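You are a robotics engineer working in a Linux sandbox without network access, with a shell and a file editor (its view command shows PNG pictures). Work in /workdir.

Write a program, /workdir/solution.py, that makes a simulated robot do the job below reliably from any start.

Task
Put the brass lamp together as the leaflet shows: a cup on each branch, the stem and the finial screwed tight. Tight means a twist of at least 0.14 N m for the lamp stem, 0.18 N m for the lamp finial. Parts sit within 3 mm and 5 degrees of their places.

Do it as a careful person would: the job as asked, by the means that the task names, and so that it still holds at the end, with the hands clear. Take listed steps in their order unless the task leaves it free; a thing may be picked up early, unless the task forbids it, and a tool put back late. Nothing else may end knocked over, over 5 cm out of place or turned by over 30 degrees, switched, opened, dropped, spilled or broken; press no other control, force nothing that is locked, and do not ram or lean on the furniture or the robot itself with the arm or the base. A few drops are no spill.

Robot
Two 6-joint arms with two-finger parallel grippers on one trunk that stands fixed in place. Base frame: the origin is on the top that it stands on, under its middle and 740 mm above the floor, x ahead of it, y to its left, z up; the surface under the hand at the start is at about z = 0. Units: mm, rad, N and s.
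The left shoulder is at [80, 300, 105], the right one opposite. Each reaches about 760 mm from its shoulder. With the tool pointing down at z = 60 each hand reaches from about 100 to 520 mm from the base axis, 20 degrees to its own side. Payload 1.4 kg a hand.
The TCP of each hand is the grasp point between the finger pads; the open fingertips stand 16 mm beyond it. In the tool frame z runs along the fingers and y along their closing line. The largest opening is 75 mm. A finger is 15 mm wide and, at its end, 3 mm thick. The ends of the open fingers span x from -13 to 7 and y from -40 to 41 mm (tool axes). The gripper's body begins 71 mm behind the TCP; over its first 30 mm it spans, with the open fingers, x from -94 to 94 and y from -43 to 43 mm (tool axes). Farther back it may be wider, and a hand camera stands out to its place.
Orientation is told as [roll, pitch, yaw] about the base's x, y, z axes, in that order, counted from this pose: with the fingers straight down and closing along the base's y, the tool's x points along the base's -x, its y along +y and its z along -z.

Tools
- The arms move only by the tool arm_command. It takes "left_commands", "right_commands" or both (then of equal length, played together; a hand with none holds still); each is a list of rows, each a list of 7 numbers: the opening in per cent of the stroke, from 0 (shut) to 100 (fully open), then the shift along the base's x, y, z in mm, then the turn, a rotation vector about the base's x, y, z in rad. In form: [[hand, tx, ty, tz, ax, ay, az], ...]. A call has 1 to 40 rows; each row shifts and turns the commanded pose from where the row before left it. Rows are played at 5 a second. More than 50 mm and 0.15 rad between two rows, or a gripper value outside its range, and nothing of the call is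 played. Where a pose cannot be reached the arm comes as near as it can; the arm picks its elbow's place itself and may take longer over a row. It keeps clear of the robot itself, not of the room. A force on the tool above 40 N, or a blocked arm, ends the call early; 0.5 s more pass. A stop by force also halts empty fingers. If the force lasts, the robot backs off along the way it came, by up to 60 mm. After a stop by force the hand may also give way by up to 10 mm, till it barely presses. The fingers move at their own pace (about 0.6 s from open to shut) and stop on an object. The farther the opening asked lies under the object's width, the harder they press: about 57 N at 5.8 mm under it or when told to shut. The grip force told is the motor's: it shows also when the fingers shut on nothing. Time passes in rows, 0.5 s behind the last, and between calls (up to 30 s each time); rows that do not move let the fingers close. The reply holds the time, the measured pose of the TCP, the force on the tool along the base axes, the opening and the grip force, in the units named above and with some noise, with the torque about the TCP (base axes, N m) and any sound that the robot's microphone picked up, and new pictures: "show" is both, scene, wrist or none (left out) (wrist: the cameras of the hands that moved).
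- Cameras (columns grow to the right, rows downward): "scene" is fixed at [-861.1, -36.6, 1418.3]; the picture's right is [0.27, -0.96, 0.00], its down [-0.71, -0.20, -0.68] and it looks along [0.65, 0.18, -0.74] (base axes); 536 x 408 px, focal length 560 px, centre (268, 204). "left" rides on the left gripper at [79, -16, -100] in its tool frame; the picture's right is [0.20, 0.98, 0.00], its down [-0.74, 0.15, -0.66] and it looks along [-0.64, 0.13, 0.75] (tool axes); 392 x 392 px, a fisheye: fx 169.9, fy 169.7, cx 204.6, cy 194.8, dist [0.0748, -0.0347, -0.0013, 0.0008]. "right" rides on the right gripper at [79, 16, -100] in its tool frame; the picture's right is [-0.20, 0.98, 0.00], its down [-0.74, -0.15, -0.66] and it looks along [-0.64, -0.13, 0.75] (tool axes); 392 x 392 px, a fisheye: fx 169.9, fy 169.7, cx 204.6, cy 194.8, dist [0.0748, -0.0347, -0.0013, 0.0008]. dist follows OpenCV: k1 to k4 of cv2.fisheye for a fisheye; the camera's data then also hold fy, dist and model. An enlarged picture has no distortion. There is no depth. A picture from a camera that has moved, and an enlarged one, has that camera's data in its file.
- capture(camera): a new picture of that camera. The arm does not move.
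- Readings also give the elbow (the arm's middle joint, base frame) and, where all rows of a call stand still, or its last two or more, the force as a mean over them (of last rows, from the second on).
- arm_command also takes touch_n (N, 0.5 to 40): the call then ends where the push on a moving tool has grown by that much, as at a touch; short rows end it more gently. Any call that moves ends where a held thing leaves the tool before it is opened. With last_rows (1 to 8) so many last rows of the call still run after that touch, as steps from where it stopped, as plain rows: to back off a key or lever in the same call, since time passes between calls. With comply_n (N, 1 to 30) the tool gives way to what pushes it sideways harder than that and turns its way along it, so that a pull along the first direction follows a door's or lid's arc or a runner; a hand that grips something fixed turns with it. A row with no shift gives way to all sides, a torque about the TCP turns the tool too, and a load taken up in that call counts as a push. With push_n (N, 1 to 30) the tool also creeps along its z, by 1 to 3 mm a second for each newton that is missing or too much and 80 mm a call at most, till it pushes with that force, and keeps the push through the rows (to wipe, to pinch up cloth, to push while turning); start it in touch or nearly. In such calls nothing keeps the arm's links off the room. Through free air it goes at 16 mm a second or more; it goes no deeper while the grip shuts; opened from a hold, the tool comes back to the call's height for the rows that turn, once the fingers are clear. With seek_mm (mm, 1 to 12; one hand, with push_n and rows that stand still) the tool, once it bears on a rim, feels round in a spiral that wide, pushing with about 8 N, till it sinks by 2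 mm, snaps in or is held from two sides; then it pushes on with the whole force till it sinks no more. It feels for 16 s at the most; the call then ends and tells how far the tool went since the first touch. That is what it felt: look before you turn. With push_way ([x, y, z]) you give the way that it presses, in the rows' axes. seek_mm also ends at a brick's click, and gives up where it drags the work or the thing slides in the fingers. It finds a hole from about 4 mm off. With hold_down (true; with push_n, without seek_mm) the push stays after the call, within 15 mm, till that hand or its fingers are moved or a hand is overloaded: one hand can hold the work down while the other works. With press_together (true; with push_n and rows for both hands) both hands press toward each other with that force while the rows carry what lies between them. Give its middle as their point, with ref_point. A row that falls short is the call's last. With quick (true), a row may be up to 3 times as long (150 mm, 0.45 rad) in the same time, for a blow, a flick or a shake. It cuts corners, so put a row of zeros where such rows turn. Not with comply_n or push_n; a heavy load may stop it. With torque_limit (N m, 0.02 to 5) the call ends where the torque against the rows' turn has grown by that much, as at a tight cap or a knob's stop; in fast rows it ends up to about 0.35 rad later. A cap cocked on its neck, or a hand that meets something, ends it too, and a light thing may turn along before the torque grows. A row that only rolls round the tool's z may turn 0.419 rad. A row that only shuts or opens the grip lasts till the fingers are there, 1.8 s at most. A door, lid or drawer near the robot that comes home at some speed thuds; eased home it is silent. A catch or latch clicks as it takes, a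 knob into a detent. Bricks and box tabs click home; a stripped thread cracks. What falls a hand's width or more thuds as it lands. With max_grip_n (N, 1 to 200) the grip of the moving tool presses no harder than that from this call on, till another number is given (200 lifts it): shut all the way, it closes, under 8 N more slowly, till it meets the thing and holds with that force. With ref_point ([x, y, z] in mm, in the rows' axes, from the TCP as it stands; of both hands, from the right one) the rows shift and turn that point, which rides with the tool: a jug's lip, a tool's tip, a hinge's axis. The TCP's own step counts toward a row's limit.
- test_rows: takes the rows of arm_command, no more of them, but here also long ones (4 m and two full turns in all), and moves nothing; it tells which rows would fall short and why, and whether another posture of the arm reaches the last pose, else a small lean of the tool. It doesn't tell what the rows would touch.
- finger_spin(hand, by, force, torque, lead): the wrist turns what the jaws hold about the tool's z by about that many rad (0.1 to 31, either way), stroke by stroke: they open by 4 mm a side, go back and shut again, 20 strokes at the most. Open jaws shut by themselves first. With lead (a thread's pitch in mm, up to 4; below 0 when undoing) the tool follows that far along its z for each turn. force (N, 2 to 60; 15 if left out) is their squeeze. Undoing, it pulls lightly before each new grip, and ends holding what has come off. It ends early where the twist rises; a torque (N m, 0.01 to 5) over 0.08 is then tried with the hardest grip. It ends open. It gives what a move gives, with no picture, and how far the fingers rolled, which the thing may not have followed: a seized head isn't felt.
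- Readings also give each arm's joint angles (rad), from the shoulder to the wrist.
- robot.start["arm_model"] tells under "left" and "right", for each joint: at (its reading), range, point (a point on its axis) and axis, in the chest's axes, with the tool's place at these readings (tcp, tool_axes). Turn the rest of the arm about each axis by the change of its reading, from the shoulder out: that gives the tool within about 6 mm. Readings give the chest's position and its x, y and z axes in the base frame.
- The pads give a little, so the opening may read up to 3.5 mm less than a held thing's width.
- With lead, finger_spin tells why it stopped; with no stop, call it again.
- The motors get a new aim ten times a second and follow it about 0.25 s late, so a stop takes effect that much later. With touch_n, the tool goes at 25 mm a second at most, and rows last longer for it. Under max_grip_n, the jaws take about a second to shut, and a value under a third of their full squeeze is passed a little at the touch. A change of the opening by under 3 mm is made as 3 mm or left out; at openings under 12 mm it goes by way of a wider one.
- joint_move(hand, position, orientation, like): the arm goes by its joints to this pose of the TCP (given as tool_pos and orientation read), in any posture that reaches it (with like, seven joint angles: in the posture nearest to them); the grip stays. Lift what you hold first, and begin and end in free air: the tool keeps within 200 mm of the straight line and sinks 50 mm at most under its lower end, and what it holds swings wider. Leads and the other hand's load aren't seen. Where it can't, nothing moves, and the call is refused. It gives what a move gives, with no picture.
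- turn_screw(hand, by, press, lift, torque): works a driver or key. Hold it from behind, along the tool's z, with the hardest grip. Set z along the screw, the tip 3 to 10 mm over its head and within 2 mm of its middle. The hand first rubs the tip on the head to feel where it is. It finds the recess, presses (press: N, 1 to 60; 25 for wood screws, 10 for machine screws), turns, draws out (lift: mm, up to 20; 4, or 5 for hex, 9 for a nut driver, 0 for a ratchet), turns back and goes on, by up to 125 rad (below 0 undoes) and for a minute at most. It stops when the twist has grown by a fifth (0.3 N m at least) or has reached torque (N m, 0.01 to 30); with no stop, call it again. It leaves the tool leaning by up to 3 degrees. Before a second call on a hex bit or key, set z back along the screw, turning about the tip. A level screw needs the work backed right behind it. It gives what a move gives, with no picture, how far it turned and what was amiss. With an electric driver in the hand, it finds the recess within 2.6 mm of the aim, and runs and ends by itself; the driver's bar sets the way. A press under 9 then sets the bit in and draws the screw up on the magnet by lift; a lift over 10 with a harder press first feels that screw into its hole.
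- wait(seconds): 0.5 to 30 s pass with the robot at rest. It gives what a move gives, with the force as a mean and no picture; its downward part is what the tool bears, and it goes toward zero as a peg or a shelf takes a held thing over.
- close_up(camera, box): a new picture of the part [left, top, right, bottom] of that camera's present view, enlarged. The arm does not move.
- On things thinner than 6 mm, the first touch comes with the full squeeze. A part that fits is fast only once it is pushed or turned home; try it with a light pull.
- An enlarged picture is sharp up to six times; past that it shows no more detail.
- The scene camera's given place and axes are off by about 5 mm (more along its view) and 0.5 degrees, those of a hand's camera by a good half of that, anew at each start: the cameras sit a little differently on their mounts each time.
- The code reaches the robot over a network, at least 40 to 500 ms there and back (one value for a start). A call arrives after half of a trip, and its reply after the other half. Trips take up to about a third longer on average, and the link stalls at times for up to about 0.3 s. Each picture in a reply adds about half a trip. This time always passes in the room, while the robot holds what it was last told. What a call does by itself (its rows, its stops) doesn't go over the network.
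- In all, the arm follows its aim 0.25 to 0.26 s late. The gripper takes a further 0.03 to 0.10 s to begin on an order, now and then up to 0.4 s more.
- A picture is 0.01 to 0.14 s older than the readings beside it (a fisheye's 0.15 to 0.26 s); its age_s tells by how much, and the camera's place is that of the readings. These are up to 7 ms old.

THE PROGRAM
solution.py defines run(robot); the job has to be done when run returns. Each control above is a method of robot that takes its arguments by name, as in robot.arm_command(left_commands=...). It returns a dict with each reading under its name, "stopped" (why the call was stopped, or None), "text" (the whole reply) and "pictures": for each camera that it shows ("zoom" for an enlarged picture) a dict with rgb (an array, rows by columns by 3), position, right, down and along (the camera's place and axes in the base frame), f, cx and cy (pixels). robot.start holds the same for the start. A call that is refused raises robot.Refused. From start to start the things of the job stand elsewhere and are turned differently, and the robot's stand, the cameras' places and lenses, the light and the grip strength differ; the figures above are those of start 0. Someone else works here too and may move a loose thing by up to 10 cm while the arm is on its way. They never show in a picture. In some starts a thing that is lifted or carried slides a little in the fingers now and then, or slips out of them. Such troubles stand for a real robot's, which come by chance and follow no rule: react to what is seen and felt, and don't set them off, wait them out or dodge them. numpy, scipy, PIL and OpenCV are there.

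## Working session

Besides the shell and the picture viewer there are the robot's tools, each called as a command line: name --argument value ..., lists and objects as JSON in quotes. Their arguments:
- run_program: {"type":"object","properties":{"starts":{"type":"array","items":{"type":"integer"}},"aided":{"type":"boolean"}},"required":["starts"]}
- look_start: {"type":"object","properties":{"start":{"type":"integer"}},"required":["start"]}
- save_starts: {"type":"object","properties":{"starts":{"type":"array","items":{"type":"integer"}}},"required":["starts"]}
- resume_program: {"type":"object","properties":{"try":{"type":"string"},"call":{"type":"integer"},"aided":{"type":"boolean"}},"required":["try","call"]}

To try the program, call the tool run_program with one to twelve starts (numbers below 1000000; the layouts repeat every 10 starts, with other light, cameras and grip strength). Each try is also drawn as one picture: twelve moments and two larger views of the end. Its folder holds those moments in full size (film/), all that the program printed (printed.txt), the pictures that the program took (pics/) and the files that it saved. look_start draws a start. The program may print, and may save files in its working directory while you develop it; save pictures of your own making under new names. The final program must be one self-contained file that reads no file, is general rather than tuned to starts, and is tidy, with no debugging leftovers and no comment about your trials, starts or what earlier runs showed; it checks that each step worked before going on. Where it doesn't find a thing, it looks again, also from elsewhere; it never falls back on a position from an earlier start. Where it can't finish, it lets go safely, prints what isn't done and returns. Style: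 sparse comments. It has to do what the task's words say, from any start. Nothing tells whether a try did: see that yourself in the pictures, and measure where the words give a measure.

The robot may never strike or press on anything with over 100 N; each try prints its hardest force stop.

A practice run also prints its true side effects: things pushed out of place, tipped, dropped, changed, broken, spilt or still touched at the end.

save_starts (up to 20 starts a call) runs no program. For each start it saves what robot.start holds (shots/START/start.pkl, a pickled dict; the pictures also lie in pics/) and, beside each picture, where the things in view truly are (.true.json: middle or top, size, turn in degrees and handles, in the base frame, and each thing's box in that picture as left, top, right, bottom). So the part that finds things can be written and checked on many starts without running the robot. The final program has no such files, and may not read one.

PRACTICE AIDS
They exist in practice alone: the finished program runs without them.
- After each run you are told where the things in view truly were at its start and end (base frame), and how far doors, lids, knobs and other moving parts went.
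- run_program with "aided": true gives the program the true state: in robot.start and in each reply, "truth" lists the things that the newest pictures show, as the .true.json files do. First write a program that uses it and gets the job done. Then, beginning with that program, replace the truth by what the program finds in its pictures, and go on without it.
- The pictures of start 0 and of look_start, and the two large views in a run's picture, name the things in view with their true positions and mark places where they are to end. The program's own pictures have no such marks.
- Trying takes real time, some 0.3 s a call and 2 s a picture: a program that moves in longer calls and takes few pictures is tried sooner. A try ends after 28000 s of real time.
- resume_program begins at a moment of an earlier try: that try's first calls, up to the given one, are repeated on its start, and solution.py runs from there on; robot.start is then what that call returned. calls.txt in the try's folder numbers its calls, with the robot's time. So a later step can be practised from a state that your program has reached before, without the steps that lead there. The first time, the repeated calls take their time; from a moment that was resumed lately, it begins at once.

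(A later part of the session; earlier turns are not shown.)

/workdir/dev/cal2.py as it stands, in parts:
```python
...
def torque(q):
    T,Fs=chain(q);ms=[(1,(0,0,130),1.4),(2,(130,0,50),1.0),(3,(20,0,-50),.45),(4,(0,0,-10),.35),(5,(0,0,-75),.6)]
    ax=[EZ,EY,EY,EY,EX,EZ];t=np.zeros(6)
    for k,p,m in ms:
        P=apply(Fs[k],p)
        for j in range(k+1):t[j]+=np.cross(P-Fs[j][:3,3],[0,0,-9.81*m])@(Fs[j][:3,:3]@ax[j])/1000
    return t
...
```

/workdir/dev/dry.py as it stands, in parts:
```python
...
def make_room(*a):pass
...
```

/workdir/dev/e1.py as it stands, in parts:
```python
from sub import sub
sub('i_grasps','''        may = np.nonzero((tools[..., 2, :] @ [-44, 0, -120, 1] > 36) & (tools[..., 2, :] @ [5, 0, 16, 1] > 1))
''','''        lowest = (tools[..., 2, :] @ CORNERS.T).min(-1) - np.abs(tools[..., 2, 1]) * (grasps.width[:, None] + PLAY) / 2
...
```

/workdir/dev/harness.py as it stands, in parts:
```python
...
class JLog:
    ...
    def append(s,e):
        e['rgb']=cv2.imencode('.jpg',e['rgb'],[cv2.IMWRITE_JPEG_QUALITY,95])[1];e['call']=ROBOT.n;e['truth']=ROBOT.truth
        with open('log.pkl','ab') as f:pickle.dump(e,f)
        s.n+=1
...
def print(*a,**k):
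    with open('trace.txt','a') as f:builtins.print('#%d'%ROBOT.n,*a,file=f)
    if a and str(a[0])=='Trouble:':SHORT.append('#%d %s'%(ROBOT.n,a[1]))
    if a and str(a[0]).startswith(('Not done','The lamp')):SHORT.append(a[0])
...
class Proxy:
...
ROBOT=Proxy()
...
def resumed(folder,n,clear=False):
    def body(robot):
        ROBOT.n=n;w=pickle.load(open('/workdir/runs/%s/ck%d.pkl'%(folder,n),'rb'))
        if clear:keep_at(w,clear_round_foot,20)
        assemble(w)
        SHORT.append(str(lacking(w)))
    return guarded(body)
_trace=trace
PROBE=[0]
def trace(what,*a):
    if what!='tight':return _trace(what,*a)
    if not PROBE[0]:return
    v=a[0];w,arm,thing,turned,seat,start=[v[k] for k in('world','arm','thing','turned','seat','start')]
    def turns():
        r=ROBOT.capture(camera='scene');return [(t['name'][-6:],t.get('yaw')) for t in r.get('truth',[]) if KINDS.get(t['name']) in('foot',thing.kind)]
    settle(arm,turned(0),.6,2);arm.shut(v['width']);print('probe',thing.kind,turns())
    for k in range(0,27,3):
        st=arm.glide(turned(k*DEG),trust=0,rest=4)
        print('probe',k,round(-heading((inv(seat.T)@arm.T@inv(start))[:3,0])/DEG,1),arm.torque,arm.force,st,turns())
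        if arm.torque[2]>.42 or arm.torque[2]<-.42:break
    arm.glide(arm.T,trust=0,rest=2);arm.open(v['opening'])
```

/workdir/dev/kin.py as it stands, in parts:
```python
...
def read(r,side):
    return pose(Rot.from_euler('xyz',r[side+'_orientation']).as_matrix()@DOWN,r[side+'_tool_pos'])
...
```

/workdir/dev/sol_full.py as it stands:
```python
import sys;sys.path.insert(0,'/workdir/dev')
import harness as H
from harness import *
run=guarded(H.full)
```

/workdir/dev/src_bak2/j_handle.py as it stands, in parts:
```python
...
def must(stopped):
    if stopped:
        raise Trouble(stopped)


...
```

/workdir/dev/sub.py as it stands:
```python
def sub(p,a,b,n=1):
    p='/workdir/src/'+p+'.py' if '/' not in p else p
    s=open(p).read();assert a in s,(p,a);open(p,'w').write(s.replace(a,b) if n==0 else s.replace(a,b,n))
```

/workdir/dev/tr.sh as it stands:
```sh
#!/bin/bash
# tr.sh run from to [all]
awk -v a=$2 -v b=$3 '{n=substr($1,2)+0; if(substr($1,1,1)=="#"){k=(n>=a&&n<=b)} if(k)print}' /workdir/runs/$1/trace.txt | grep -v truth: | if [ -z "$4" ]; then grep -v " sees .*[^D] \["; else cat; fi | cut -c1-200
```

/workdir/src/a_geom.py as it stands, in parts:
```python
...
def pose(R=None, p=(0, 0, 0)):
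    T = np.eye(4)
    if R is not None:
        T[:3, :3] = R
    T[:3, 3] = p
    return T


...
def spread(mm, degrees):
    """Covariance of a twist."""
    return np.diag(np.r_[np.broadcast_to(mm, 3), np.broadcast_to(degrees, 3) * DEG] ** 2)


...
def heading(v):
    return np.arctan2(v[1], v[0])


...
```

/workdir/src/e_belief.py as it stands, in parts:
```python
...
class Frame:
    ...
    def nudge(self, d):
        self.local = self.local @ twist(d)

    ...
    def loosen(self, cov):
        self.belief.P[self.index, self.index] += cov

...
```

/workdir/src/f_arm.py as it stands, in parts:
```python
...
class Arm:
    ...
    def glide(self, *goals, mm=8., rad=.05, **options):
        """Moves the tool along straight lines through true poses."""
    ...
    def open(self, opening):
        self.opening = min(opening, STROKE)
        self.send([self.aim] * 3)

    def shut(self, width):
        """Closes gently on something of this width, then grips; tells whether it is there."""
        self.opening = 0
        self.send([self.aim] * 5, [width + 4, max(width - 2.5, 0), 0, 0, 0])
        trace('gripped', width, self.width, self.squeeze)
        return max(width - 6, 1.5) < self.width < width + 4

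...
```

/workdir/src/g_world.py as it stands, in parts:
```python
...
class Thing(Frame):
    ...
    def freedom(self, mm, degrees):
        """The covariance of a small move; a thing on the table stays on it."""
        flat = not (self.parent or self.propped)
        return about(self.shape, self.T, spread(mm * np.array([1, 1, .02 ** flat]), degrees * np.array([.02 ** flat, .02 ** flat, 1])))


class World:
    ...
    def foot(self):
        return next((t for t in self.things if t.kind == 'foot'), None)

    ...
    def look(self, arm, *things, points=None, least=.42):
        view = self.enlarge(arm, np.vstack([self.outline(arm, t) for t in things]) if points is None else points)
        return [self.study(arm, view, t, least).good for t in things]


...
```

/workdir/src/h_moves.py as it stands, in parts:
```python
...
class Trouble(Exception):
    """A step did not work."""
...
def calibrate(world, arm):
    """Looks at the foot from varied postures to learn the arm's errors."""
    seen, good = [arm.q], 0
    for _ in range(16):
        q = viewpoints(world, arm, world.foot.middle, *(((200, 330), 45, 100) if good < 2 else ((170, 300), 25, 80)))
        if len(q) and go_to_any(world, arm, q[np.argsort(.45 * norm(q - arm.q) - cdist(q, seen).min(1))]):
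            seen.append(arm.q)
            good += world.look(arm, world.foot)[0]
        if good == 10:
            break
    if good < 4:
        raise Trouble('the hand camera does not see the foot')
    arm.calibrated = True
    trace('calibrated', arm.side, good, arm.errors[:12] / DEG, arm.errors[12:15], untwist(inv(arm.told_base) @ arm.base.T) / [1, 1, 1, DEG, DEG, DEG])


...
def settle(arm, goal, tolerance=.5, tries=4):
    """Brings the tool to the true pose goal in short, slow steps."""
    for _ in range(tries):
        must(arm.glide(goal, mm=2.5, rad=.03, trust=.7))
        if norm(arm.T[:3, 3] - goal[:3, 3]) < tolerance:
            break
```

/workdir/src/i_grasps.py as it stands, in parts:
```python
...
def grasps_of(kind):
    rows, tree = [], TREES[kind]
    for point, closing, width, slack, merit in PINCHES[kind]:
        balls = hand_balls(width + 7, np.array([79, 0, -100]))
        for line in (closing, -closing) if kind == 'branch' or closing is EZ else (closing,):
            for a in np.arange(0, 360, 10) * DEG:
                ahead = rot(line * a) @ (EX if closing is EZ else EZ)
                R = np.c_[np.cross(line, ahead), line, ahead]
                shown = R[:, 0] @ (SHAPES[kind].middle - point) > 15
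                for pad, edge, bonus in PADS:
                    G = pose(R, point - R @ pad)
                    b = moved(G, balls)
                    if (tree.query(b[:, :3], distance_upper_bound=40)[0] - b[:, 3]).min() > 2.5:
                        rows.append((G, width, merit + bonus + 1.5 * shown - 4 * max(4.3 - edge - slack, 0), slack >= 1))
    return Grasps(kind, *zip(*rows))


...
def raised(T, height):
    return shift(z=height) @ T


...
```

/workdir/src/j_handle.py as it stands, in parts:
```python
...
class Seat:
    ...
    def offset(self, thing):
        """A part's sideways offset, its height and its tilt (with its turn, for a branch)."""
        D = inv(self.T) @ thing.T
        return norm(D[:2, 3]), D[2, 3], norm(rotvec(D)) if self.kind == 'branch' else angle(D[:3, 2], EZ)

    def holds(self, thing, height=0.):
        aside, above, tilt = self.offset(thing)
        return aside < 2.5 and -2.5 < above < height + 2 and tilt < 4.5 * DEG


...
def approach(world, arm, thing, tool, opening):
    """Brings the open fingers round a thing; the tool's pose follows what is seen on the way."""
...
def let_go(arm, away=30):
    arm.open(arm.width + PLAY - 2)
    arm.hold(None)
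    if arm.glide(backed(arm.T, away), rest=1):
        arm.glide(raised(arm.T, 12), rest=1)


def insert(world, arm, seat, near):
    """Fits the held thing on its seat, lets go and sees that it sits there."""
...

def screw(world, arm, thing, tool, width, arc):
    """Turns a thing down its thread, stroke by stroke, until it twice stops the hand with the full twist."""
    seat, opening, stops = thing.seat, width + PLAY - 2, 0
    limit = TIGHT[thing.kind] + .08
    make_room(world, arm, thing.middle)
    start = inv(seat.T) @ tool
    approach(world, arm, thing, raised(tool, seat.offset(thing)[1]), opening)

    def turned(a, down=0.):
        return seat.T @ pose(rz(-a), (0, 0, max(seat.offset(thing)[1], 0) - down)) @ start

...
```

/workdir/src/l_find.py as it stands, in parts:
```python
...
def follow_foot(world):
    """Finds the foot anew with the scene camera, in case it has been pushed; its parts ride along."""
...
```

```bash
cd /workdir; cat src/c_vision.py; ./dev/tr.sh 031_start59 590 625 all | cut -c1-170;  grep -n "Trouble\|stopped:" runs/031_start5[4789]/trace.txt | grep -v "torque grew" | cut -c1-190
```

```text
# ---------------------------------------------------------------- pictures

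class View:
    """A picture with its camera; T is the camera's pose as told."""

    def __init__(self, picture):
        self.rgb = np.ascontiguousarray(picture['rgb'])
        self.h, self.w = self.rgb.shape[:2]
        self.f, self.centre = picture['f'], np.array([picture['cx'], picture['cy']])
        self.dist = picture.get('dist') if picture.get('model') == 'fisheye' else None
        u, _, v = np.linalg.svd(np.array([picture[k] for k in ('right', 'down', 'along')]).T)
        self.T = pose(u @ v, picture['position'])
        self._tensor, self._maps = None, {}

    def bend(self, t):
        return t * np.polyval([*self.dist[::-1], 1], t * t)

    def project(self, P):
        """Pixel indices of points given in the camera's frame."""
        if self.dist is None:
            xy = P[..., :2] / np.maximum(P[..., 2:], 1.)
        else:
            xy = unit(P[..., :2]) * self.bend(np.arctan2(norm(P[..., :2]), P[..., 2]))[..., None]
        return self.f * xy + self.centre - .5

    def rays(self, pixels):
        xy = (np.asarray(pixels, float) + .5 - self.centre) / self.f
        if self.dist is None:
            return unit(np.concatenate([xy, np.ones_like(xy[..., :1])], -1))
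        grid = np.linspace(0, 1.4, 141)
        t = np.interp(norm(xy), self.bend(grid), grid)[..., None]
        return np.concatenate([unit(xy) * np.sin(t), np.cos(t)], -1)

    def inside(self, u, border=3):
        return (u > border).all(-1) & (u < [self.w - 1 - border, self.h - 1 - border]).all(-1)

    def box_for(self, P, border):
        """The box whose enlargement shows the points P (camera frame)."""
        size = np.array([self.w, self.h])
        if self.dist is None:
            u = np.clip(self.project(P) + .5, 0, size)
            half = np.clip((np.ptp(u, axis=0) / size).max() * (.5 + border), 1 / 14, .5) * size
            middle = np.clip((u.min(0) + u.max(0)) / 2, half, size - half)
            return np.r_[middle - half, middle + half]
        xy = np.clip(P[:, :2] / np.maximum(P[:, 2:], 1.), -1.5, 1.5)
        middle = (xy.min(0) + xy.max(0)) / 2
        wanted = np.r_[middle, max(np.ptp(xy, axis=0).max() * (.5 + border), .17)]
        shape = np.array([(-1, -.3), (1, -.3), (-1, .3), (1, .3)])

        def miss(box):
            rays = self.rays(box[:2] + box[2] * shape - .5)
            corners = rays[:, :2] / rays[:, 2:]
            return np.r_[(corners.min(0) + corners.max(0)) / 2, np.ptp(corners, axis=0).max() / 2] - wanted

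        box = least_squares(miss, np.r_[self.project(np.r_[middle, 1.]), 20.], bounds=([0, 0, 10], [*size, 190])).x
        return np.clip(box[:2] + box[2] * shape[[0, 3]], 0, size).ravel()

    def tensor(self):
        """Colour gradient tensor, relative to the local brightness."""
        if self._tensor is None:
            image = cv2.GaussianBlur(self.rgb.astype(np.float32), (0, 0), .8)
            level = cv2.GaussianBlur(image.mean(2), (0, 0), 8) + 40
            gx, gy = (cv2.Scharr(image, -1, *d) / (32 * level[..., None]) for d in ((1, 0), (0, 1)))
            self._tensor = np.dstack([(gx * gx).sum(2), (gx * gy).sum(2), (gy * gy).sum(2)])
        return self._tensor

    def edge_maps(self, scale):
        """Edge strength in eight directions, on a grid coarser by scale."""
        if scale not in self._maps:
            xx, xy, yy = self.tensor().transpose(2, 0, 1)
            size = np.sqrt(xx + yy)
            sharp = np.maximum(size - .7 * cv2.GaussianBlur(size, (0, 0), 2.5) - .01, 0)
            strength, direction = sharp / (sharp + .03), np.arctan2(2 * xy, xx - yy)
            maps = []
            for k in range(8):
                m = strength * np.maximum(np.cos(direction - k * np.pi / 4), 0) ** 2
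                m = cv2.dilate(m.astype(np.float32), np.ones((scale | 1, scale | 1), np.uint8))
                m = cv2.GaussianBlur(m, (0, 0), .6 * scale)[::scale, ::scale]
                maps.append(m - .5 * cv2.blur(m, (9, 9)))
            self._maps[scale] = np.array(maps)
        return self._maps[scale]

    def peaks(self, u, n, reach):
        """Offsets and strengths of the edges met along the normals n from the pixels u."""
        steps = np.arange(-reach - 1, reach + 2, dtype=np.float32)
        t = n[:, ::-1] * [-1, 1]
        tensor = 0
        for side in (-1.5, 0, 1.5):
            at = ((u + side * t)[:, None] + steps[:, None] * n[:, None]).astype(np.float32)
            tensor = tensor + cv2.remap(self.tensor(), at, None, cv2.INTER_LINEAR) / 3
        c2, s2 = (n[:, :1] ** 2 - n[:, 1:] ** 2), 2 * n[:, :1] * n[:, 1:]
        g = np.sqrt(np.maximum((tensor[..., 0] - tensor[..., 2]) * c2 + 2 * tensor[..., 1] * s2, 0))
        a, b, c = g[:, :-2], g[:, 1:-1], g[:, 2:]
        curve = np.maximum(2 * b - a - c, 1e-9)
        offsets = steps[1:-1] + np.clip((c - a) / (2 * curve), -.5, .5)
        size = np.maximum(np.minimum(b, 5 * curve) - .015, 0)
        strength = np.where((b >= a) & (b > c), size / (size + .05), 0)
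        best = np.argsort(-strength, 1)[:, :5]
        return np.take_along_axis(offsets, best, 1), np.take_along_axis(strength, best, 1)


def visible_edges(view, shape, T, others=()):
    """The edges of a shape at pose T (camera frame) that neither it nor the others hide."""
    eye = inv(T)[:3, 3]
    p, m, out, use, contour = shape.candidates(eye)
    P = apply(T, p)
    index = np.flatnonzero(use & (P[:, 2] > 15) & view.inside(view.project(P)))
    probe = p[index] + .25 * out[index] + .4 * unit(eye - p[index])
    seen = ~shape.hides(eye, probe)
    for other, S in others:
        back = inv(S)
        seen[seen] = ~other.hides(back[:3, 3], apply(back @ T, probe[seen]))
    index = index[seen]
    return p[index], m[index], contour[index], index


def linearise(view, T, p, m):
    """Pixels, image normals and the pixel shift along them for a twist of the shape."""
    P, M = apply(T, p), m @ T[:3, :3].T
    gain = view.f / (P[:, 2] * norm(M[:, :2]))
    return view.project(P), unit(M[:, :2]), np.c_[m, np.cross(p, m)] * gain[:, None]


def slide(view, u, n, reach, scale):
    """Edge score for each shift of the pixels u within reach, and the grid's half width."""
    maps = view.edge_maps(scale)
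    r = int(np.ceil(reach / scale))
    padded = np.pad(maps, ((0, 0), (r, r + 1), (r, r + 1)))
    channel = np.round(np.arctan2(n[:, 1], n[:, 0]) / (np.pi / 8)).astype(int) % 8
    score = np.zeros((2 * r + 1, 2 * r + 1), np.float32)
    for k, (x, y) in zip(channel, np.round(u / scale).astype(int)):
        score += padded[k, y:y + 2 * r + 1, x:x + 2 * r + 1]
    return score / max(len(u), 1), r


class Fit:
    """A shape's pose in the camera's frame, the information on its twist, and the share of edges found."""

    def __init__(self, T, info=np.zeros((6, 6)), quality=0., count=0):
        self.T, self.info, self.quality, self.count = T, info, quality, count


def refine(view, shape, T, prior, cov, others=(), widths=(3., 2., 1.3, .9, .7)):
    stiffness = np.linalg.inv(cov)
    for width in widths:
        p, m, contour, _ = visible_edges(view, shape, T, others)
        if len(p) < 12:
            return Fit(T)
        u, n, J = linearise(view, T, p, m)
        offsets, strength = view.peaks(u, n, int(3 * width + 2))
        share = np.where(contour, 1., .6)
        away, d = untwist(inv(prior) @ T), np.zeros(6)
        for _ in range(6):
            w = strength * np.exp(-.5 * ((offsets - (J @ d)[:, None]) / width) ** 2)
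            total = w.sum(1)
            weight = share * total / (total + .25) / (3 * width ** 2)
            info = J.T @ (J * weight[:, None])
            pull = J.T @ (weight * (w * offsets).sum(1) / (total + 1e-9))
            d = np.linalg.solve(info + stiffness, pull - stiffness @ away)
        T = T @ twist(d)
    found = w.max(1) / (w.max(1) + .15)
    return Fit(T, info, (share * found).sum() / share.sum(), len(p))


def fit(view, shape, prior, cov, others=(), tries=3, fan=True):
    """Fits a shape near its prior pose (camera frame): a search over turns and shifts, then all six freedoms."""
    p, m, _, _ = visible_edges(view, shape, prior, others)
    if len(p) < 12:
        return Fit(prior)
    u, n, J = linearise(view, prior, p, m)
    centre = p.mean(0)
    P = apply(prior, centre)
    lever = prior[:3, :3] @ np.c_[np.eye(3), -skew(centre)]
    G = view.f / P[2] * np.c_[np.eye(2), -P[:2] / P[2]] @ lever
    S = G @ cov @ G.T
    gain = cov @ G.T @ np.linalg.inv(S)
    rest = cov - gain @ G @ cov
    blur = np.sqrt(((J @ rest) * J).sum(1).mean())
    if fan and blur > 7:
        size, axes = np.linalg.eigh(rest)
        root = axes * np.sqrt(np.maximum(size, 0))
        widest = root @ np.linalg.svd(J @ root, full_matrices=False)[2][0]
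        fits = [fit(view, shape, prior @ twist(k * widest), cov - .85 * np.outer(widest, widest), others, 2, False)
                for k in (0, -.7, .7, -1.5, 1.5)]
        return max(fits, key=lambda f: f.quality * f.count ** .2)
    reach = min(3 * np.sqrt(np.linalg.eigvalsh(S).max()), 150) + 2
    scale = int(np.clip(max(blur, reach / 30), 1, 4))
    pick = slice(None, None, 1 + len(u) // 500)
    score, r = slide(view, u[pick], n[pick], reach, scale)
    grid = np.dstack(np.meshgrid(*[np.arange(-r, r + 1) * scale] * 2))
    score = score * np.exp(-.02 * ((grid @ np.linalg.inv(S + 4 * np.eye(2))) * grid).sum(2))
    tops = (score >= cv2.dilate(score, np.ones((5, 5), np.uint8))) & (score >= .7 * score.max())
    starts = grid[tops][np.argsort(-score[tops])[:tries]]
    first = float(np.clip(blur, 1.5, 6))
    widths = [w for w in (6., 4., 2.8, 2.) if w < first * 1.3] + [1.4, 1., .7]
    fits = [refine(view, shape, prior @ twist(gain @ s), prior, cov, others, widths) for s in starts]
    return max(fits, key=lambda f: f.quality, default=Fit(prior))
#592  [259] left sees cup q0.62 n196 s1.5  [-0.3 -1.   0.9] [-0.1  0.2 -0. ]
#592 placed cup True [0.48 0.58 0.  ]
#593  [260] scene sees cup q0.69 n173 s1.1  [0.9 2.  1.4] [ 0. -0.  0.]
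#594 --- checkpoint 594 t=550 cpu=74
#594 scores [[7.0]]
#594 carry left stem [211. 208.  14.] to [375. 480.  16.] False 16.0 29.0
#598  [261] left sees stem q0.70 n309 s2.3  [ 0.3 -1.3  0.3] [-0.1 -0.2 -0.1]
#600  [262] left sees stem q0.71 n308 s1.4  [ 0.2 -0.2 -0.1] [ 0.1 -0.2 -0. ]
#602  [263] left sees stem q0.69 n309 s2.0  [ 0.4 -0.6  0.1] [-0.1 -0.1 -0. ]
#606 gripped 29.0 28.4 51.9
#608  [264] left sees stem q0.71 n285 s2.4  [ 0.9  0.3 -3. ] [ 0.5 -0.2 -0. ]
#608 in hand [ 0.97  0.23 -2.83  0.45 -0.23 -0.  ] 28.4 [-0.2  0.5 -4.2]
#608 Trouble: no free path
#610 --- checkpoint 610 t=592 cpu=95
#610 scores [[-30]]
#610 carry left stem [216. 204.  31.] to [335. 440.  16.] False 22.9 28.4
#610 Trouble: no free path
#612 --- checkpoint 612 t=606 cpu=107
#612 carry left stem [216. 204.  31.] to [215. 100.  16.] False 22.7 28.4
#615  [265] left sees stem q0.62 n279 s1.2  [-0.1 -0.2 -0. ] [-0.5  0.2 -0. ]
#618  [266] left sees stem q0.61 n279 s0.5  [0. 0. 0.] [-0.1  0.  -0. ]
#622  [267] left sees stem q0.59 n311 s1.2  [-0.8  1.5 -0.7] [ 0.5 -0.1 -0.1]
#623 --- checkpoint 623 t=622 cpu=110
#623 scores [[25.0]]
#623 carry left stem [180.  40.  14.] to [363. 209. 109.] True 24.6 29.0
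runs/031_start57/trace.txt:30:#28 Trouble: the hand camera does not see the foot
runs/031_start57/trace.txt:31:#30 Trouble: the hand camera does not see the foot
runs/031_start57/trace.txt:32:#32 Trouble: the hand camera does not see the foot
runs/031_start57/trace.txt:33:#34 Trouble: the hand camera does not see the foot
runs/031_start57/trace.txt:50:#96    stopped: stopped in row 7 (right hand): the arm was blocked (forearm on something outside); the commanded pose is now the measured one
runs/031_start57/trace.txt:51:#98    stopped: stopped in row 2 (right hand): the arm was blocked; the commanded pose is now the measured one
runs/031_start57/trace.txt:53:#110    stopped: stopped in row 6 (right hand): the force on the tool passed its limit at 40 N (the readings are from after the stop); the commanded pose is now
runs/031_start57/trace.txt:54:#112    stopped: stopped in row 7 (right hand): the force on the tool passed its limit at 40 N (the readings are from after the stop); the commanded pose is now
runs/031_start57/trace.txt:55:#114    stopped: stopped in row 5 (right hand): the force on the tool passed its limit at 49 N (the readings are from after the stop); the commanded pose is now
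runs/031_start57/trace.txt:58:#121 Trouble: the hand camera does not see the foot
runs/031_start57/trace.txt:61:#123 Trouble: the hand camera does not see the foot
runs/031_start57/trace.txt:64:#125 Trouble: the hand camera does not see the foot
runs/031_start57/trace.txt:67:#127 Trouble: the hand camera does not see the foot
runs/031_start57/trace.txt:70:#129 Trouble: the hand camera does not see the foot
runs/031_start57/trace.txt:73:#131 Trouble: the hand camera does not see the foot
runs/031_start57/trace.txt:76:#133 Trouble: the hand camera does not see the foot
runs/031_start57/trace.txt:79:#135 Trouble: the hand camera does not see the foot
runs/031_start57/trace.txt:82:#137 Trouble: the hand camera does not see the foot
runs/031_start57/trace.txt:85:#139 Trouble: the hand camera does not see the foot
runs/031_start57/trace.txt:89:#141 Trouble: the hand camera does not see the foot
runs/031_start57/trace.txt:93:#143 Trouble: the hand camera does not see the foot
runs/031_start57/trace.txt:97:#145 Trouble: the hand camera does not see the foot
runs/031_start57/trace.txt:101:#147 Trouble: the hand camera does not see the foot
runs/031_start57/trace.txt:105:#149 Trouble: the hand camera does not see the foot
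runs/031_start57/trace.txt:109:#151 Trouble: the hand camera does not see the foot
runs/031_start57/trace.txt:113:#153 Trouble: the hand camera does not see the foot
runs/031_start57/trace.txt:117:#155 Trouble: the hand camera does not see the foot
runs/031_start57/trace.txt:121:#157 Trouble: the hand camera does not see the foot
runs/031_start57/trace.txt:125:#159 Trouble: the hand camera does not see the foot
runs/031_start59/trace.txt:402:#608 Trouble: no free path
runs/031_start59/trace.txt:407:#610 Trouble: no free path
runs/031_start59/trace.txt:560:#829 Trouble: the spacer is not where it was
```

```bash
cd /workdir; for s in 50 58 54; do echo == $s; grep "probe" runs/031_start$s/trace.txt | cut -c1-170; grep "stroke" runs/031_start$s/trace.txt | tail -3 | cut -c1-260; done
```

```text
== 50
#1198 probe stem [('p foot', -49.0), ('p stem', 134.0)]
#1200 probe 0 0.0 [0.24 0.36 0.33] [ 2.64 -2.93  2.9 ] None [('p foot', -49.0), ('p stem', 134.0)]
#1202 probe 3 1.6 [0.25 0.25 0.63] [ 0.67 -3.82  2.83] None [('p foot', -49.0), ('p stem', 134.0)]
#1599 probe finial [('p foot', -49.0), ('finial', -63.0)]
#1601 probe 0 -0.0 [ 0.01 -0.02 -0.03] [-0.04  1.11 -0.33] None [('p foot', -49.0), ('finial', -63.0)]
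#1603 probe 3 2.3 [-0.05 -0.06  0.03] [-0.75 -1.77  1.29] None [('p foot', -49.0), ('finial', -63.0)]
#1605 probe 6 4.8 [-0.04 -0.04  0.12] [-0.39 -2.04  1.08] None [('p foot', -49.0), ('finial', -65.0)]
#1607 probe 9 7.9 [0.04 0.02 0.18] [-0.91 -2.42  1.96] None [('p foot', -49.0), ('finial', -67.0)]
#1609 probe 12 11.2 [ 0.02 -0.06  0.18] [-2.73 -2.43  2.65] None [('p foot', -49.0), ('finial', -70.0)]
#1611 probe 15 13.8 [-0.02 -0.12  0.15] [-0.02 -3.18  0.38] None [('p foot', -49.0), ('finial', -72.0)]
#1613 probe 18 16.6 [ 0.   -0.01  0.17] [ 1.65 -3.42 -0.66] None [('p foot', -49.0), ('finial', -74.0)]
#1615 probe 21 19.6 [-0.04 -0.12  0.25] [-0.24 -2.84  0.63] None [('p foot', -49.0), ('finial', -77.0)]
#1617 probe 24 22.5 [ 0.   -0.12  0.26] [ 0.94 -3.26  0.02] None [('p foot', -49.0), ('finial', -79.0)]
#1578 stroke 100 None 0.04 [-0.04 -0.07  0.02] 25.0 [0.1  0.62 0.  ]
#1585 stroke 89 stopped in row 19 (left hand): the torque grew by the amount asked; the commanded pose is now the measured one 0.08 [-0.05  0.06 -0.13] 25.4 [0.04 0.15 0.  ]
#1593 stroke 4 stopped in row 3 (left hand): the torque grew by the amount asked; the commanded pose is now the measured one -0.02 [-0.1  -0.11 -0.08] 24.7 [0.1  0.03 0.  ]
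== 58
#575 probe stem [('p foot', 137.0), ('p stem', 164.0)]
#577 probe 0 -0.0 [-0.11  0.02  0.03] [-0.32  0.88  0.26] None [('p foot', 137.0), ('p stem', 164.0)]
#579 probe 3 1.8 [0.04 0.23 0.45] [ 1.81 -3.28  2.11] None [('p foot', 137.0), ('p stem', 164.0)]
#964 probe finial [('p foot', 137.0), ('finial', 49.0)]
#966 probe 0 -0.5 [-0.19 -0.07 -0.03] [-0.36  2.73 -0.15] None [('p foot', 137.0), ('finial', 49.0)]
#968 probe 3 2.2 [ 0.03 -0.02  0.1 ] [ 0.43 -2.34  0.4 ] None [('p foot', 137.0), ('finial', 47.0)]
#970 probe 6 5.3 [0.04 0.01 0.12] [-0.25 -2.88  1.22] None [('p foot', 137.0), ('finial', 46.0)]
#972 probe 9 8.1 [-0.03 -0.02  0.1 ] [ 0.   -2.15  0.58] None [('p foot', 137.0), ('finial', 46.0)]
#974 probe 12 10.9 [-0.02 -0.02  0.14] [ 0.28 -2.06  0.46] None [('p foot', 137.0), ('finial', 46.0)]
#976 probe 15 14.1 [-0.01  0.02  0.06] [-0.91 -1.57  1.18] None [('p foot', 137.0), ('finial', 45.0)]
#978 probe 18 16.8 [ 0.04 -0.05  0.06] [ 0.34 -1.7   1.08] None [('p foot', 137.0), ('finial', 45.0)]
#980 probe 21 20.1 [ 0.03 -0.01  0.15] [ 1.03 -2.65  0.86] None [('p foot', 137.0), ('finial', 42.0)]
#982 probe 24 22.9 [ 0.01 -0.11  0.17] [-0.09 -2.09 -0.65] None [('p foot', 137.0), ('finial', 40.0)]
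#941 stroke 90 None 0.02 [-0.06 -0.04  0.08] 25.0 [ 0.83 -0.13  0.01]
#949 stroke 29 stopped in row 8 (left hand): the torque grew by the amount asked; the commanded pose is now the measured one 0.03 [-0.09  0.06 -0.14] 25.6 [ 0.75 -0.31  0.01]
#957 stroke 3 stopped in row 3 (left hand): the torque grew by the amount asked; the commanded pose is now the measured one 0.01 [-0.12  0.04 -0.1 ] 25.4 [0.47 0.01 0.01]
== 54
#702 probe stem [('p foot', -135.0), ('p stem', -145.0)]
#704 probe 0 -0.3 [-0.21 -0.16 -0.08] [-2.19  3.14  0.02] None [('p foot', -135.0), ('p stem', -145.0)]
#706 probe 3 1.9 [ 0.06 -0.01  0.18] [ 0.06 -3.25  3.8 ] None [('p foot', -135.0), ('p stem', -147.0)]
#708 probe 6 4.7 [0.1  0.09 0.32] [ 0.49 -3.69  2.95] None [('p foot', -135.0), ('p stem', -148.0)]
#710 probe 9 7.8 [0.03 0.01 0.28] [-0.49 -2.6   3.33] None [('p foot', -135.0), ('p stem', -148.0)]
#712 probe 12 10.9 [ 0.   -0.03  0.15] [-0.65 -1.61  1.95] None [('p foot', -135.0), ('p stem', -148.0)]
#714 probe 15 14.4 [-0.1  -0.06 -0.03] [-1.19 -1.64  3.48] None [('p foot', -135.0), ('p stem', -148.0)]
#716 probe 18 17.0 [0.18 0.03 0.31] [-1.02 -2.06  1.47] None [('p foot', -135.0), ('p stem', -148.0)]
#718 probe 21 19.6 [0.29 0.12 0.43] [ 0.66 -3.74  2.34] None [('p foot', -135.0), ('p stem', -148.0)]
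#1096 probe finial [('p foot', -135.0), ('finial', 66.0)]
#1098 probe 0 -0.1 [0.1  0.2  0.02] [ 2.36 -2.27  2.92] None [('p foot', -135.0), ('finial', 66.0)]
#1100 probe 3 2.5 [0.07 0.01 0.08] [ 2.77 -3.38  1.39] None [('p foot', -135.0), ('finial', 65.0)]
#1102 probe 6 5.0 [0.06 0.04 0.14] [ 3.01 -2.86  0.92] None [('p foot', -135.0), ('finial', 63.0)]
#1104 probe 9 8.0 [ 0.03 -0.13  0.15] [ 1.34 -0.95  0.27] None [('p foot', -135.0), ('finial', 61.0)]
#1106 probe 12 10.9 [0.   0.05 0.2 ] [ 2.7  -3.3   1.37] None [('p foot', -135.0), ('finial', 59.0)]
#1108 probe 15 14.1 [ 0.09 -0.08  0.17] [ 4.33 -3.5   0.01] None [('p foot', -135.0), ('finial', 56.0)]
#1110 probe 18 16.6 [ 0.04 -0.02  0.19] [ 4.37 -3.12  0.26] None [('p foot', -135.0), ('finial', 55.0)]
#1112 probe 21 19.7 [-0.04 -0.2   0.26] [ 3.73 -2.31  0.  ] None [('p foot', -135.0), ('finial', 55.0)]
#1114 probe 24 22.8 [ 0.04 -0.05  0.18] [ 5.92 -3.63  0.11] None [('p foot', -135.0), ('finial', 54.0)]
#1074 stroke 99 None 0.03 [ 0.08 -0.05  0.13] 25.0 [0.41 0.32 0.  ]
#1082 stroke 4 stopped in row 3 (left hand): the torque grew by the amount asked; the commanded pose is now the measured one 0.06 [ 0.01  0.01 -0.11] 25.0 [ 0.39 -0.02  0.  ]
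#1089 stroke 1 stopped in row 3 (left hand): the torque grew by the amount asked; the commanded pose is now the measured one 0.06 [ 0.01  0.03 -0.15] 24.8 [0.37 0.02 0.  ]
```

```bash
cd /workdir; grep -n "checkpoint" runs/031_start58/trace.txt | tail -5; PYTHONPATH=dev python - <<'EOF'
import re
s=open('/workdir/dev/harness.py').read()
i=s.index("    def turns():")
s=s[:i]+'''    def turns():
        r=ROBOT.capture(camera='scene');return ' '.join('%s %s'%(t['name'][-4:],t.get('yaw')) for t in r.get('truth',[]) if KINDS.get(t['name']) in('foot','stem','finial','bowl','spacer','dish'))
    for rep in range(PROBE[0]):
        settle(arm,turned(0),.6,2);arm.shut(v['width']);print('probe',thing.kind,turns())
        for k in range(0,PROBE[1],4):
            st=arm.glide(turned(k*DEG),trust=0,rest=4)
            print('probe',k,round(-heading((inv(seat.T)@arm.T@inv(start))[:3,0])/DEG,1),arm.torque,arm.force,st,turns())
            if abs(arm.torque[2])>PROBE[2]:break
        arm.glide(arm.T,trust=0,rest=2);arm.open(v['opening']);print('probe open',turns())
        arm.glide(*[turned(a) for a in np.linspace(k*DEG,0,8)],mm=12,rad=.14,rest=1)
'''
s=s.replace("PROBE=[0]","PROBE=[0,27,.42]")
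open('/workdir/dev/harness.py','w').write(s)
EOF
```

```text
511:#688 --- checkpoint 688 t=864 cpu=63
541:#723 --- checkpoint 723 t=909 cpu=65
567:#756 --- checkpoint 756 t=954 cpu=67
714:#987 --- checkpoint 987 t=1353 cpu=72
715:#990 --- checkpoint 990 t=1361 cpu=73
```

```bash
cd /workdir; cat > solution.py <<'EOF'
import sys;sys.path.insert(0,'/workdir/dev')
import harness as H
from harness import *
H.PROBE[:]=[2,73,.55]
run=H.resumed('031_start58',756)
EOF
```

```text
(no output)
```

resume_program --try "031_start58" --call 756 --aided true

```text
start 58: the program ran to its end; ended at 1425 s after 306 calls; force stops 0; side effects: none; picture: runs/035_start58/film.png
truly, at the start (base frame, mm): lamp foot middle [344.0, 216.0, 60.0], turned 137.0 degrees; lamp branch middle [652.0, 345.0, 21.0], turned 66.0 degrees; oil cup middle [192.0, 261.0, 16.0], turned -113.0 degrees; lamp branch middle [373.0, 353.0, 21.0], turned 132.0 degrees; oil cup middle [-34.0, 148.0, 16.0], turned -26.0 degrees; lamp branch middle [449.0, 302.0, 21.0], turned 39.0 degrees; lamp branch middle [615.0, 607.0, 21.0], turned -64.0 degrees; oil cup middle [162.0, 131.0, 16.0], turned 170.0 degrees; lamp branch middle [180.0, 377.0, 21.0], turned 114.0 degrees; oil cup middle [197.0, -104.0, 16.0], turned -78.0 degrees; drip dish middle [518.0, 270.0, 5.0], turned 71.0 degrees; ball spacer middle [281.0, 307.0, 11.0], turned -102.0 degrees; oil bowl middle [276.0, 57.0, 11.0], turned 51.0 degrees; lamp stem middle [386.0, 38.0, 14.0], turned -122.0 degrees; lamp finial middle [274.0, 435.0, 13.0], turned -2.0 degrees; furniture polish can middle [205.0, -403.0, 98.0], turned -135.0 degrees
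truly, at the end (base frame, mm): lamp foot middle [344.0, 217.0, 60.0], turned 137.0 degrees; lamp branch middle [374.0, 280.0, 112.0], turned 65.0 degrees; oil cup middle [390.0, 313.0, 138.0], turned -30.0 degrees; lamp branch middle [293.0, 265.0, 112.0], turned 137.0 degrees; oil cup middle [451.0, 202.0, 138.0], turned 50.0 degrees; lamp branch middle [414.0, 207.0, 112.0], turned -7.0 degrees; oil cup middle [250.0, 165.0, 138.0], turned 101.0 degrees; lamp branch middle [358.0, 147.0, 112.0], turned -79.0 degrees; oil cup middle [365.0, 111.0, 138.0], turned -135.0 degrees; lamp branch middle [282.0, 183.0, 112.0], turned -151.0 degrees; oil cup middle [266.0, 291.0, 138.0], turned -5.0 degrees; drip dish middle [344.0, 217.0, 189.0], turned 82.0 degrees; ball spacer middle [344.0, 216.0, 205.0], turned -176.0 degrees; oil bowl middle [345.0, 216.0, 227.0], turned 59.0 degrees; lamp stem middle [344.0, 217.0, 179.0], turned 163.0 degrees; lamp finial middle [344.0, 217.0, 267.0], turned 22.0 degrees
calls 1062 time 1424 real 548 cpu 9; []
```

```bash
cd /workdir; grep "probe\|stroke\|sound\|hear" runs/035_start58/trace.txt | cut -c1-190 | sed 's/stopped in row/row/; s/the commanded pose is now the measured one//' | tail -50
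```

```text
#908 stroke 90 None 0.05 [-0.13 -0.03  0.02] 25.6 [0.36 1.57 0.01]
#916 stroke 90 None -0.04 [0.09 0.12 0.07] 25.0 [0.4  1.14 0.01]
#924 stroke 90 None -0.05 [-0.12 -0.01 -0.02] 25.6 [0.31 0.89 0.01]
#931 stroke 89 None -0.05 [-0.15 -0.02  0.04] 24.8 [0.4  0.58 0.01]
#938 stroke 89 None -0.03 [ 0.06 -0.08  0.05] 25.4 [0.45 0.31 0.  ]
#945 stroke 90 None -0.04 [-0.04  0.   -0.06] 25.0 [ 0.33 -0.09  0.01]
#953 stroke 32 row 8 (left hand): the torque grew by the amount asked;  0.04 [-0.11  0.05 -0.11] 25.6 [ 0.25 -0.21  0.01]
#961 stroke 2 row 3 (left hand): the torque grew by the amount asked;  -0.02 [-0.09 -0.16 -0.12] 25.4 [0.24 0.09 0.  ]
#968 probe finial foot 137.0 dish 85.0 acer -170.0 bowl 67.0 stem 164.0 nial 47.0
#970 probe 0 -0.4 [-0.04 -0.22  0.07] [-0.33  1.87 -0.08] None foot 137.0 dish 85.0 acer -170.0 bowl 67.0 stem 164.0 nial 47.0
#972 probe 4 3.1 [ 0.04 -0.13  0.11] [ 0.33 -1.87  0.21] None foot 137.0 dish 85.0 acer -171.0 bowl 66.0 stem 164.0 nial 46.0
#974 probe 8 7.1 [ 0.03 -0.04  0.15] [-1.8  -2.52  1.7 ] None foot 137.0 dish 85.0 acer -171.0 bowl 66.0 stem 164.0 nial 44.0
#976 probe 12 11.2 [0.07 0.15 0.13] [ 1.31 -2.47  1.92] None foot 137.0 dish 84.0 acer -171.0 bowl 66.0 stem 164.0 nial 43.0
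#978 probe 16 15.2 [ 0.08 -0.02  0.13] [ 1.16 -1.98  0.31] None foot 137.0 dish 84.0 acer -171.0 bowl 65.0 stem 164.0 nial 43.0
#980 probe 20 18.8 [ 0.05 -0.06  0.12] [ 1.76 -2.03  0.18] None foot 137.0 dish 84.0 acer -172.0 bowl 65.0 stem 164.0 nial 43.0
#982 probe 24 22.6 [ 0.02 -0.07  0.13] [ 2.85 -2.42  0.1 ] None foot 137.0 dish 84.0 acer -172.0 bowl 65.0 stem 164.0 nial 40.0
#984 probe 28 26.5 [-0.11 -0.18  0.18] [-0.87 -1.52  0.21] None foot 137.0 dish 84.0 acer -172.0 bowl 65.0 stem 164.0 nial 38.0
#986 probe 32 30.4 [-0.01 -0.1   0.22] [ 0.58 -2.84  0.14] None foot 137.0 dish 84.0 acer -172.0 bowl 65.0 stem 164.0 nial 34.0
#988 probe 36 34.5 [0.01 0.05 0.28] [ 0.25 -3.02  1.81] None foot 137.0 dish 84.0 acer -172.0 bowl 64.0 stem 164.0 nial 31.0
#990 probe 40 38.4 [0.03 0.1  0.3 ] [ 0.48 -3.63  1.6 ] None foot 137.0 dish 84.0 acer -173.0 bowl 64.0 stem 164.0 nial 29.0
#992 probe 44 42.2 [-0.03  0.19  0.29] [ 0.83 -2.92  0.53] None foot 137.0 dish 84.0 acer -173.0 bowl 63.0 stem 164.0 nial 28.0
#994 probe 48 46.0 [-0.12  0.07  0.26] [ 1.95 -2.99  0.05] None foot 137.0 dish 83.0 acer -173.0 bowl 63.0 stem 164.0 nial 28.0
#996 probe 52 50.6 [-0.07 -0.02  0.26] [-0.3  -2.36 -0.3 ] None foot 137.0 dish 83.0 acer -173.0 bowl 63.0 stem 163.0 nial 27.0
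#998 probe 56 54.5 [ 0.01 -0.05  0.24] [-0.7  -1.84  0.02] None foot 137.0 dish 83.0 acer -174.0 bowl 63.0 stem 163.0 nial 27.0
#1000 probe 60 58.8 [0.03 0.01 0.24] [-0.87 -1.77  0.14] None foot 137.0 dish 83.0 acer -174.0 bowl 63.0 stem 163.0 nial 27.0
#1002 probe 64 62.8 [-0.04 -0.06  0.23] [-2.42 -1.24 -0.15] None foot 137.0 dish 83.0 acer -174.0 bowl 62.0 stem 163.0 nial 27.0
#1004 probe 68 67.0 [ 0.07 -0.07  0.07] [-0.57 -1.67  0.11] None foot 137.0 dish 83.0 acer -174.0 bowl 62.0 stem 163.0 nial 27.0
#1006 probe 72 71.2 [ 0.17 -0.03  0.2 ] [-0.66 -2.93  0.25] None foot 137.0 dish 83.0 acer -174.0 bowl 62.0 stem 163.0 nial 27.0
#1009 probe open foot 137.0 dish 83.0 acer -174.0 bowl 62.0 stem 163.0 nial 27.0
#1014 probe finial foot 137.0 dish 83.0 acer -174.0 bowl 62.0 stem 163.0 nial 27.0
#1016 probe 0 -0.3 [-0.03 -0.08  0.04] [-0.59 -0.31 -0.18] None foot 137.0 dish 83.0 acer -174.0 bowl 62.0 stem 163.0 nial 27.0
#1018 probe 4 3.1 [ 0.04 -0.01  0.2 ] [-1.7  -4.31  1.87] None foot 137.0 dish 83.0 acer -174.0 bowl 62.0 stem 163.0 nial 26.0
#1020 probe 8 6.6 [-0.03 -0.05  0.22] [-2.11 -2.52  0.57] None foot 137.0 dish 83.0 acer -174.0 bowl 62.0 stem 163.0 nial 26.0
#1022 probe 12 10.9 [ 0.05 -0.11  0.21] [-0.1  -1.87 -1.58] None foot 137.0 dish 83.0 acer -174.0 bowl 62.0 stem 163.0 nial 25.0
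#1024 probe 16 14.7 [0.04 0.01 0.22] [ 2.08 -2.75  0.58] None foot 137.0 dish 83.0 acer -174.0 bowl 61.0 stem 163.0 nial 25.0
#1026 probe 20 18.9 [0.05 0.07 0.21] [ 0.86 -2.61  1.35] None foot 137.0 dish 83.0 acer -175.0 bowl 61.0 stem 163.0 nial 25.0
#1028 probe 24 23.1 [0.03 0.02 0.21] [ 0.54 -2.54  1.21] None foot 137.0 dish 83.0 acer -175.0 bowl 61.0 stem 163.0 nial 25.0
#1030 probe 28 27.2 [0.08 0.01 0.2 ] [-2.16 -2.2   1.57] None foot 137.0 dish 83.0 acer -175.0 bowl 61.0 stem 163.0 nial 24.0
#1032 probe 32 30.9 [-0.05  0.02  0.13] [-1.92 -1.37  1.29] None foot 137.0 dish 83.0 acer -175.0 bowl 61.0 stem 163.0 nial 24.0
#1034 probe 36 35.2 [0.05 0.   0.19] [-0.35 -1.6   0.07] None foot 137.0 dish 83.0 acer -175.0 bowl 61.0 stem 163.0 nial 24.0
#1036 probe 40 38.8 [0.09 0.14 0.27] [ 1.98 -3.36  1.17] None foot 137.0 dish 83.0 acer -175.0 bowl 61.0 stem 163.0 nial 24.0
#1038 probe 44 42.9 [0.07 0.04 0.29] [ 0.53 -3.25  0.62] None foot 137.0 dish 82.0 acer -175.0 bowl 60.0 stem 163.0 nial 24.0
#1040 probe 48 46.9 [0.12 0.05 0.32] [ 1.91 -4.4  -0.06] None foot 137.0 dish 82.0 acer -175.0 bowl 60.0 stem 163.0 nial 23.0
#1042 probe 52 50.9 [0.   0.04 0.33] [ 1.33 -3.91 -1.19] None foot 137.0 dish 82.0 acer -176.0 bowl 60.0 stem 163.0 nial 22.0
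#1044 probe 56 54.9 [-0.06 -0.09  0.24] [ 0.17 -2.97 -4.03] None foot 137.0 dish 82.0 acer -176.0 bowl 60.0 stem 163.0 nial 22.0
#1046 probe 60 59.1 [ 0.02 -0.04  0.24] [-0.06 -2.74 -2.92] None foot 137.0 dish 82.0 acer -176.0 bowl 60.0 stem 163.0 nial 22.0
#1048 probe 64 63.1 [ 0.08 -0.03  0.25] [-0.91 -2.41 -1.32] None foot 137.0 dish 82.0 acer -176.0 bowl 59.0 stem 163.0 nial 22.0
#1050 probe 68 66.9 [-0.01 -0.07  0.2 ] [-1.73 -1.6  -1.25] None foot 137.0 dish 82.0 acer -176.0 bowl 59.0 stem 163.0 nial 22.0
#1052 probe 72 71.1 [ 0.01 -0.09  0.14] [-1.74 -1.41 -1.62] None foot 137.0 dish 82.0 acer -176.0 bowl 59.0 stem 163.0 nial 22.0
#1055 probe open foot 137.0 dish 82.0 acer -176.0 bowl 59.0 stem 163.0 nial 22.0
```

```bash
cd /workdir/dev; python - <<'EOF'
s=open('../src/j_handle.py').read()
i=s.index('def screw(')
s=s[:i]+'''def is_tight(kind, twists):
    """Judges twists read at rest; the margin asked for shrinks while the pads slip on."""
    twists = np.sort(twists)
    need = TIGHT[kind] + max(.1 - .002 * (twists > .08).sum(), .02)
    return len(twists) > 2 and twists[-3] > need or len(twists) > 1 and twists[-2] > need + .15


def screw(world, arm, thing, tool, width, arc):
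    """Runs a thing down its thread stroke by stroke, then tightens it in small steps with a reading at each."""
    seat, opening = thing.seat, width + PLAY - 2
    make_room(world, arm, thing.middle)
    start = inv(seat.T) @ tool
    approach(world, arm, thing, raised(tool, seat.offset(thing)[1]), opening)
    idle, twists, seated = [.04], [], False

    def turned(a, down=0.):
        return seat.T @ pose(rz(-a), (0, 0, max(seat.offset(thing)[1], 0) - down)) @ start

    for turns_left in np.arange(seat.bite / PITCH + 3, 0, -arc / (2 * np.pi)):
        settle(arm, turned(0), .6, 2)
        if not arm.shut(width):
            raise Trouble(f'missed the {thing.kind}')
        went = 0
        if not seated:
            angles = np.linspace(0, arc, int(arc / .09) + 2)[1:]
            stopped = arm.glide(*[turned(a, .4 + .3 * a) for a in angles], rad=.12, trust=0, rest=1, torque_limit=TIGHT[thing.kind] + .06)
            went = np.clip(-heading((inv(seat.T) @ arm.T @ inv(start))[:3, 0]), 0, arc)
            seated = bool(stopped or turns_left < 1.5) and seat.holds(thing)
            idle += [] if stopped else [arm.torque[2]]
            trace('stroke', round(went / DEG), stopped, arm.torque, arm.width, np.round(seat.offset(thing), 2))
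        while seated and went + 4 * DEG < arc and not is_tight(thing.kind, twists):
            went += 4 * DEG
            must(arm.glide(turned(went, .4), trust=0, rest=2, torque_limit=.8))
            twists.append(arm.torque[2] - max(np.median(idle), 0))
            trace('twist', round(went / DEG), twists[-1].round(2), arm.force, thing.kind)
        arm.open(opening)
        thing.nudge(np.array([0, 0, -min(PITCH * went / (2 * np.pi), max(seat.offset(thing)[1], 0)), 0, 0, 0]))
        thing.loosen(spread((.1, .1, .3), .2))
        world.foot.loosen(world.foot.freedom(*((1.5, 2) if seated else (.4, .4))))
        world.look(None, thing, world.foot)
        world.look(arm, thing)
        if is_tight(thing.kind, twists):
            break
        must(arm.glide(*[turned(a) for a in np.linspace(went, 0, int(went / .13) + 2)[1:]], mm=12, rad=.14, rest=1))
    trace('tight', locals())
    let_go(arm)
    if not (is_tight(thing.kind, twists) and seat.holds(thing, -.7)):
        raise Trouble(f'the {thing.kind} does not get tight')
'''
open('../src/j_handle.py','w').write(s)
EOF
PYTHONPATH=. python - <<'EOF'
from sub import sub
sub('h_moves','''            good += world.look(arm, world.foot)[0]
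''','''            good += world.look(arm, world.foot)[0] or follow_foot(world) and world.look(arm, world.foot)[0]
''')
sub('i_grasps','''            for a in np.arange(0, 360, 10) * DEG:
                ahead''','''            for a in np.arange(0, 360, 5 if closing[0] == 1 else 10) * DEG:
                ahead''')
s=open('harness.py').read()
s=s.replace("""    if what!='tight':return _trace(what,*a)
""","""    if what=='twist' and ROBOT.truth:
        r=ROBOT.r.capture(camera='scene');ROBOT.n+=1
        return _trace(what,*a,*['%s %s'%(t['name'][-4:],t.get('yaw')) for t in r.get('truth',[]) if KINDS.get(t['name']) in('foot','stem','finial')])
    if what!='tight':return _trace(what,*a)
""")
open('harness.py','w').write(s)
EOF
export OMP_NUM_THREADS=1; (python dry.py 0 1 2 3 4 > /tmp/d1.txt 2>&1 &) ; python dry.py 5 6 7 8 9 > /tmp/d2.txt 2>&1; sleep 20; cat /tmp/d1.txt /tmp/d2.txt
```

```text
0 [] 18s cup(133,213>280,580,0,z0):27 |4s bra:30 bra:28 bra:28 bra:25 bra:20 cup:28 cup:28 cup:27 cup:27 cup:23 ste:25 l arc130 w29 dis:21 spa:22 bow:23 fin(668,524>200,580,0,z0)[23]:15 fin[23]:25 l arc90 w26
1 [] 27s |2s bra:29 bra:28 bra:27 bra[22]:21 bra:19 cup:28 cup:28 cup:27 cup:26 cup:24 ste(431,76>150,560,91,z0):25 ste:25 l arc130 w29 dis(146,224>280,580,0,z0):17 dis:22 spa(351,328>240,580,0,z0):15 spa:22 bow:23 fin(674,535>305,565,92,z0)[58]:12 fin:25 l arc100 w26
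Trouble: 
Trouble: 
Trouble: 
2 [] 20s catch3 tilt69 RAKE catch8 tilt60 RAKE catch11 tilt51 RAKE fin(731,269>251,580,92,z0)[58]:5 |6s bra:30 bra:28 bra[22]:23 bra[22]:21 bra(796,356>120,536,7,z0):5 bra:28 cup:28 cup:28 cup:27 cup:25 cup:20 ste(690,349>60,580,0,z0):16 ste:25 l arc130 w29 dis:21 spa:22 bow:23 fin:25 l arc110 w26
3 [] 10s |1s bra[22]:16 bra:29 bra:23 bra[22]:18 bra(772,394>377,518,7,z0)[22]:7 bra:24 cup:28 cup:28 cup:28 cup:28 cup:27 ste[27]:19 l arc130 w29 dis:21 spa:22 bow:23 fin:20 l arc110 w26
4 [] 19s |2s bra:27 bra:27 bra:24 bra[22]:22 bra[22]:17 cup:28 cup:28 cup:27 cup:26 cup(490,37>300,580,0,z0):15 cup:28 ste:19 l arc130 w29 dis:18 spa:22 bow:23 fin(663,269>274,565,92,z0):20 fin:25 l arc110 w26
Trouble: 
Trouble: 
Trouble: 
5 [] 18s catch2 tilt63 RAKE catch4 tilt60 RAKE catch8 tilt57 RAKE |5s bra:28 bra:28 bra[22]:22 bra[22]:21 bra[22]:19 cup:28 cup:28 cup:27 cup:26 cup:25 ste[27]:21 l arc119 w29 dis:22 spa:21 bow:23 fin(725,349>345,574,92,z0):10 fin:21 l arc100 w26
6 [] 14s |1s bra:29 bra:28 bra:27 bra:26 bra[22]:22 cup:28 cup:28 cup:28 cup:27 Rcup:28 ste:25 l arc130 w29 dis:20 spa:22 Rbow:23 fin:22 l arc110 w26
7 [] 22s |2s bra:30 bra:28 bra:23 bra:23 bra:18 cup:28 cup:28 cup:27 cup:27 cup:25 ste(586,306>374,419,91,z0):25 ste:24 l arc119 w29 dis:22 spa(479,132>340,520,0,z0):22 spa:22 bow:23 fin:20 l arc100 w26
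8 [] 16s |1s bra:28 bra:28 bra:25 bra[22]:21 bra[22]:20 cup:28 cup:28 cup:27 cup:27 cup:27 ste(386,38>90,580,91,z0):22 ste:25 l arc119 w29 dis:21 spa(281,307>240,580,0,z0):18 spa:22 bow:23 fin:23 l arc90 w26
9 [] 22s |1s bra:26 bra:26 bra:24 bra:23 bra[22]:22 cup:28 cup:27 cup:27 cup:27 cup:23 ste(214,208>414,439,91,z0):16 ste:25 l arc130 w29 dis:20 spa:22 bow:23 fin(624,208>274,565,92,z0):21 fin:25 l arc110 w26
```

```bash
cd /workdir/dev; PYTHONPATH=. python - <<'EOF'
from sub import sub
sub('j_handle','''            went += 4 * DEG
            must(arm.glide(turned(went, .4), trust=0, rest=2, torque_limit=.8))
''','''            went += (1.5 if twists and twists[-1] > .3 else 3.5) * DEG
            must(arm.glide(turned(went, .4), trust=0, rest=2))
''')
sub('j_handle','twists[-2] > need + .15','twists[-2] > need + .1')
EOF
cp sol_full.py ../solution.py
```

```text
(no output)
```

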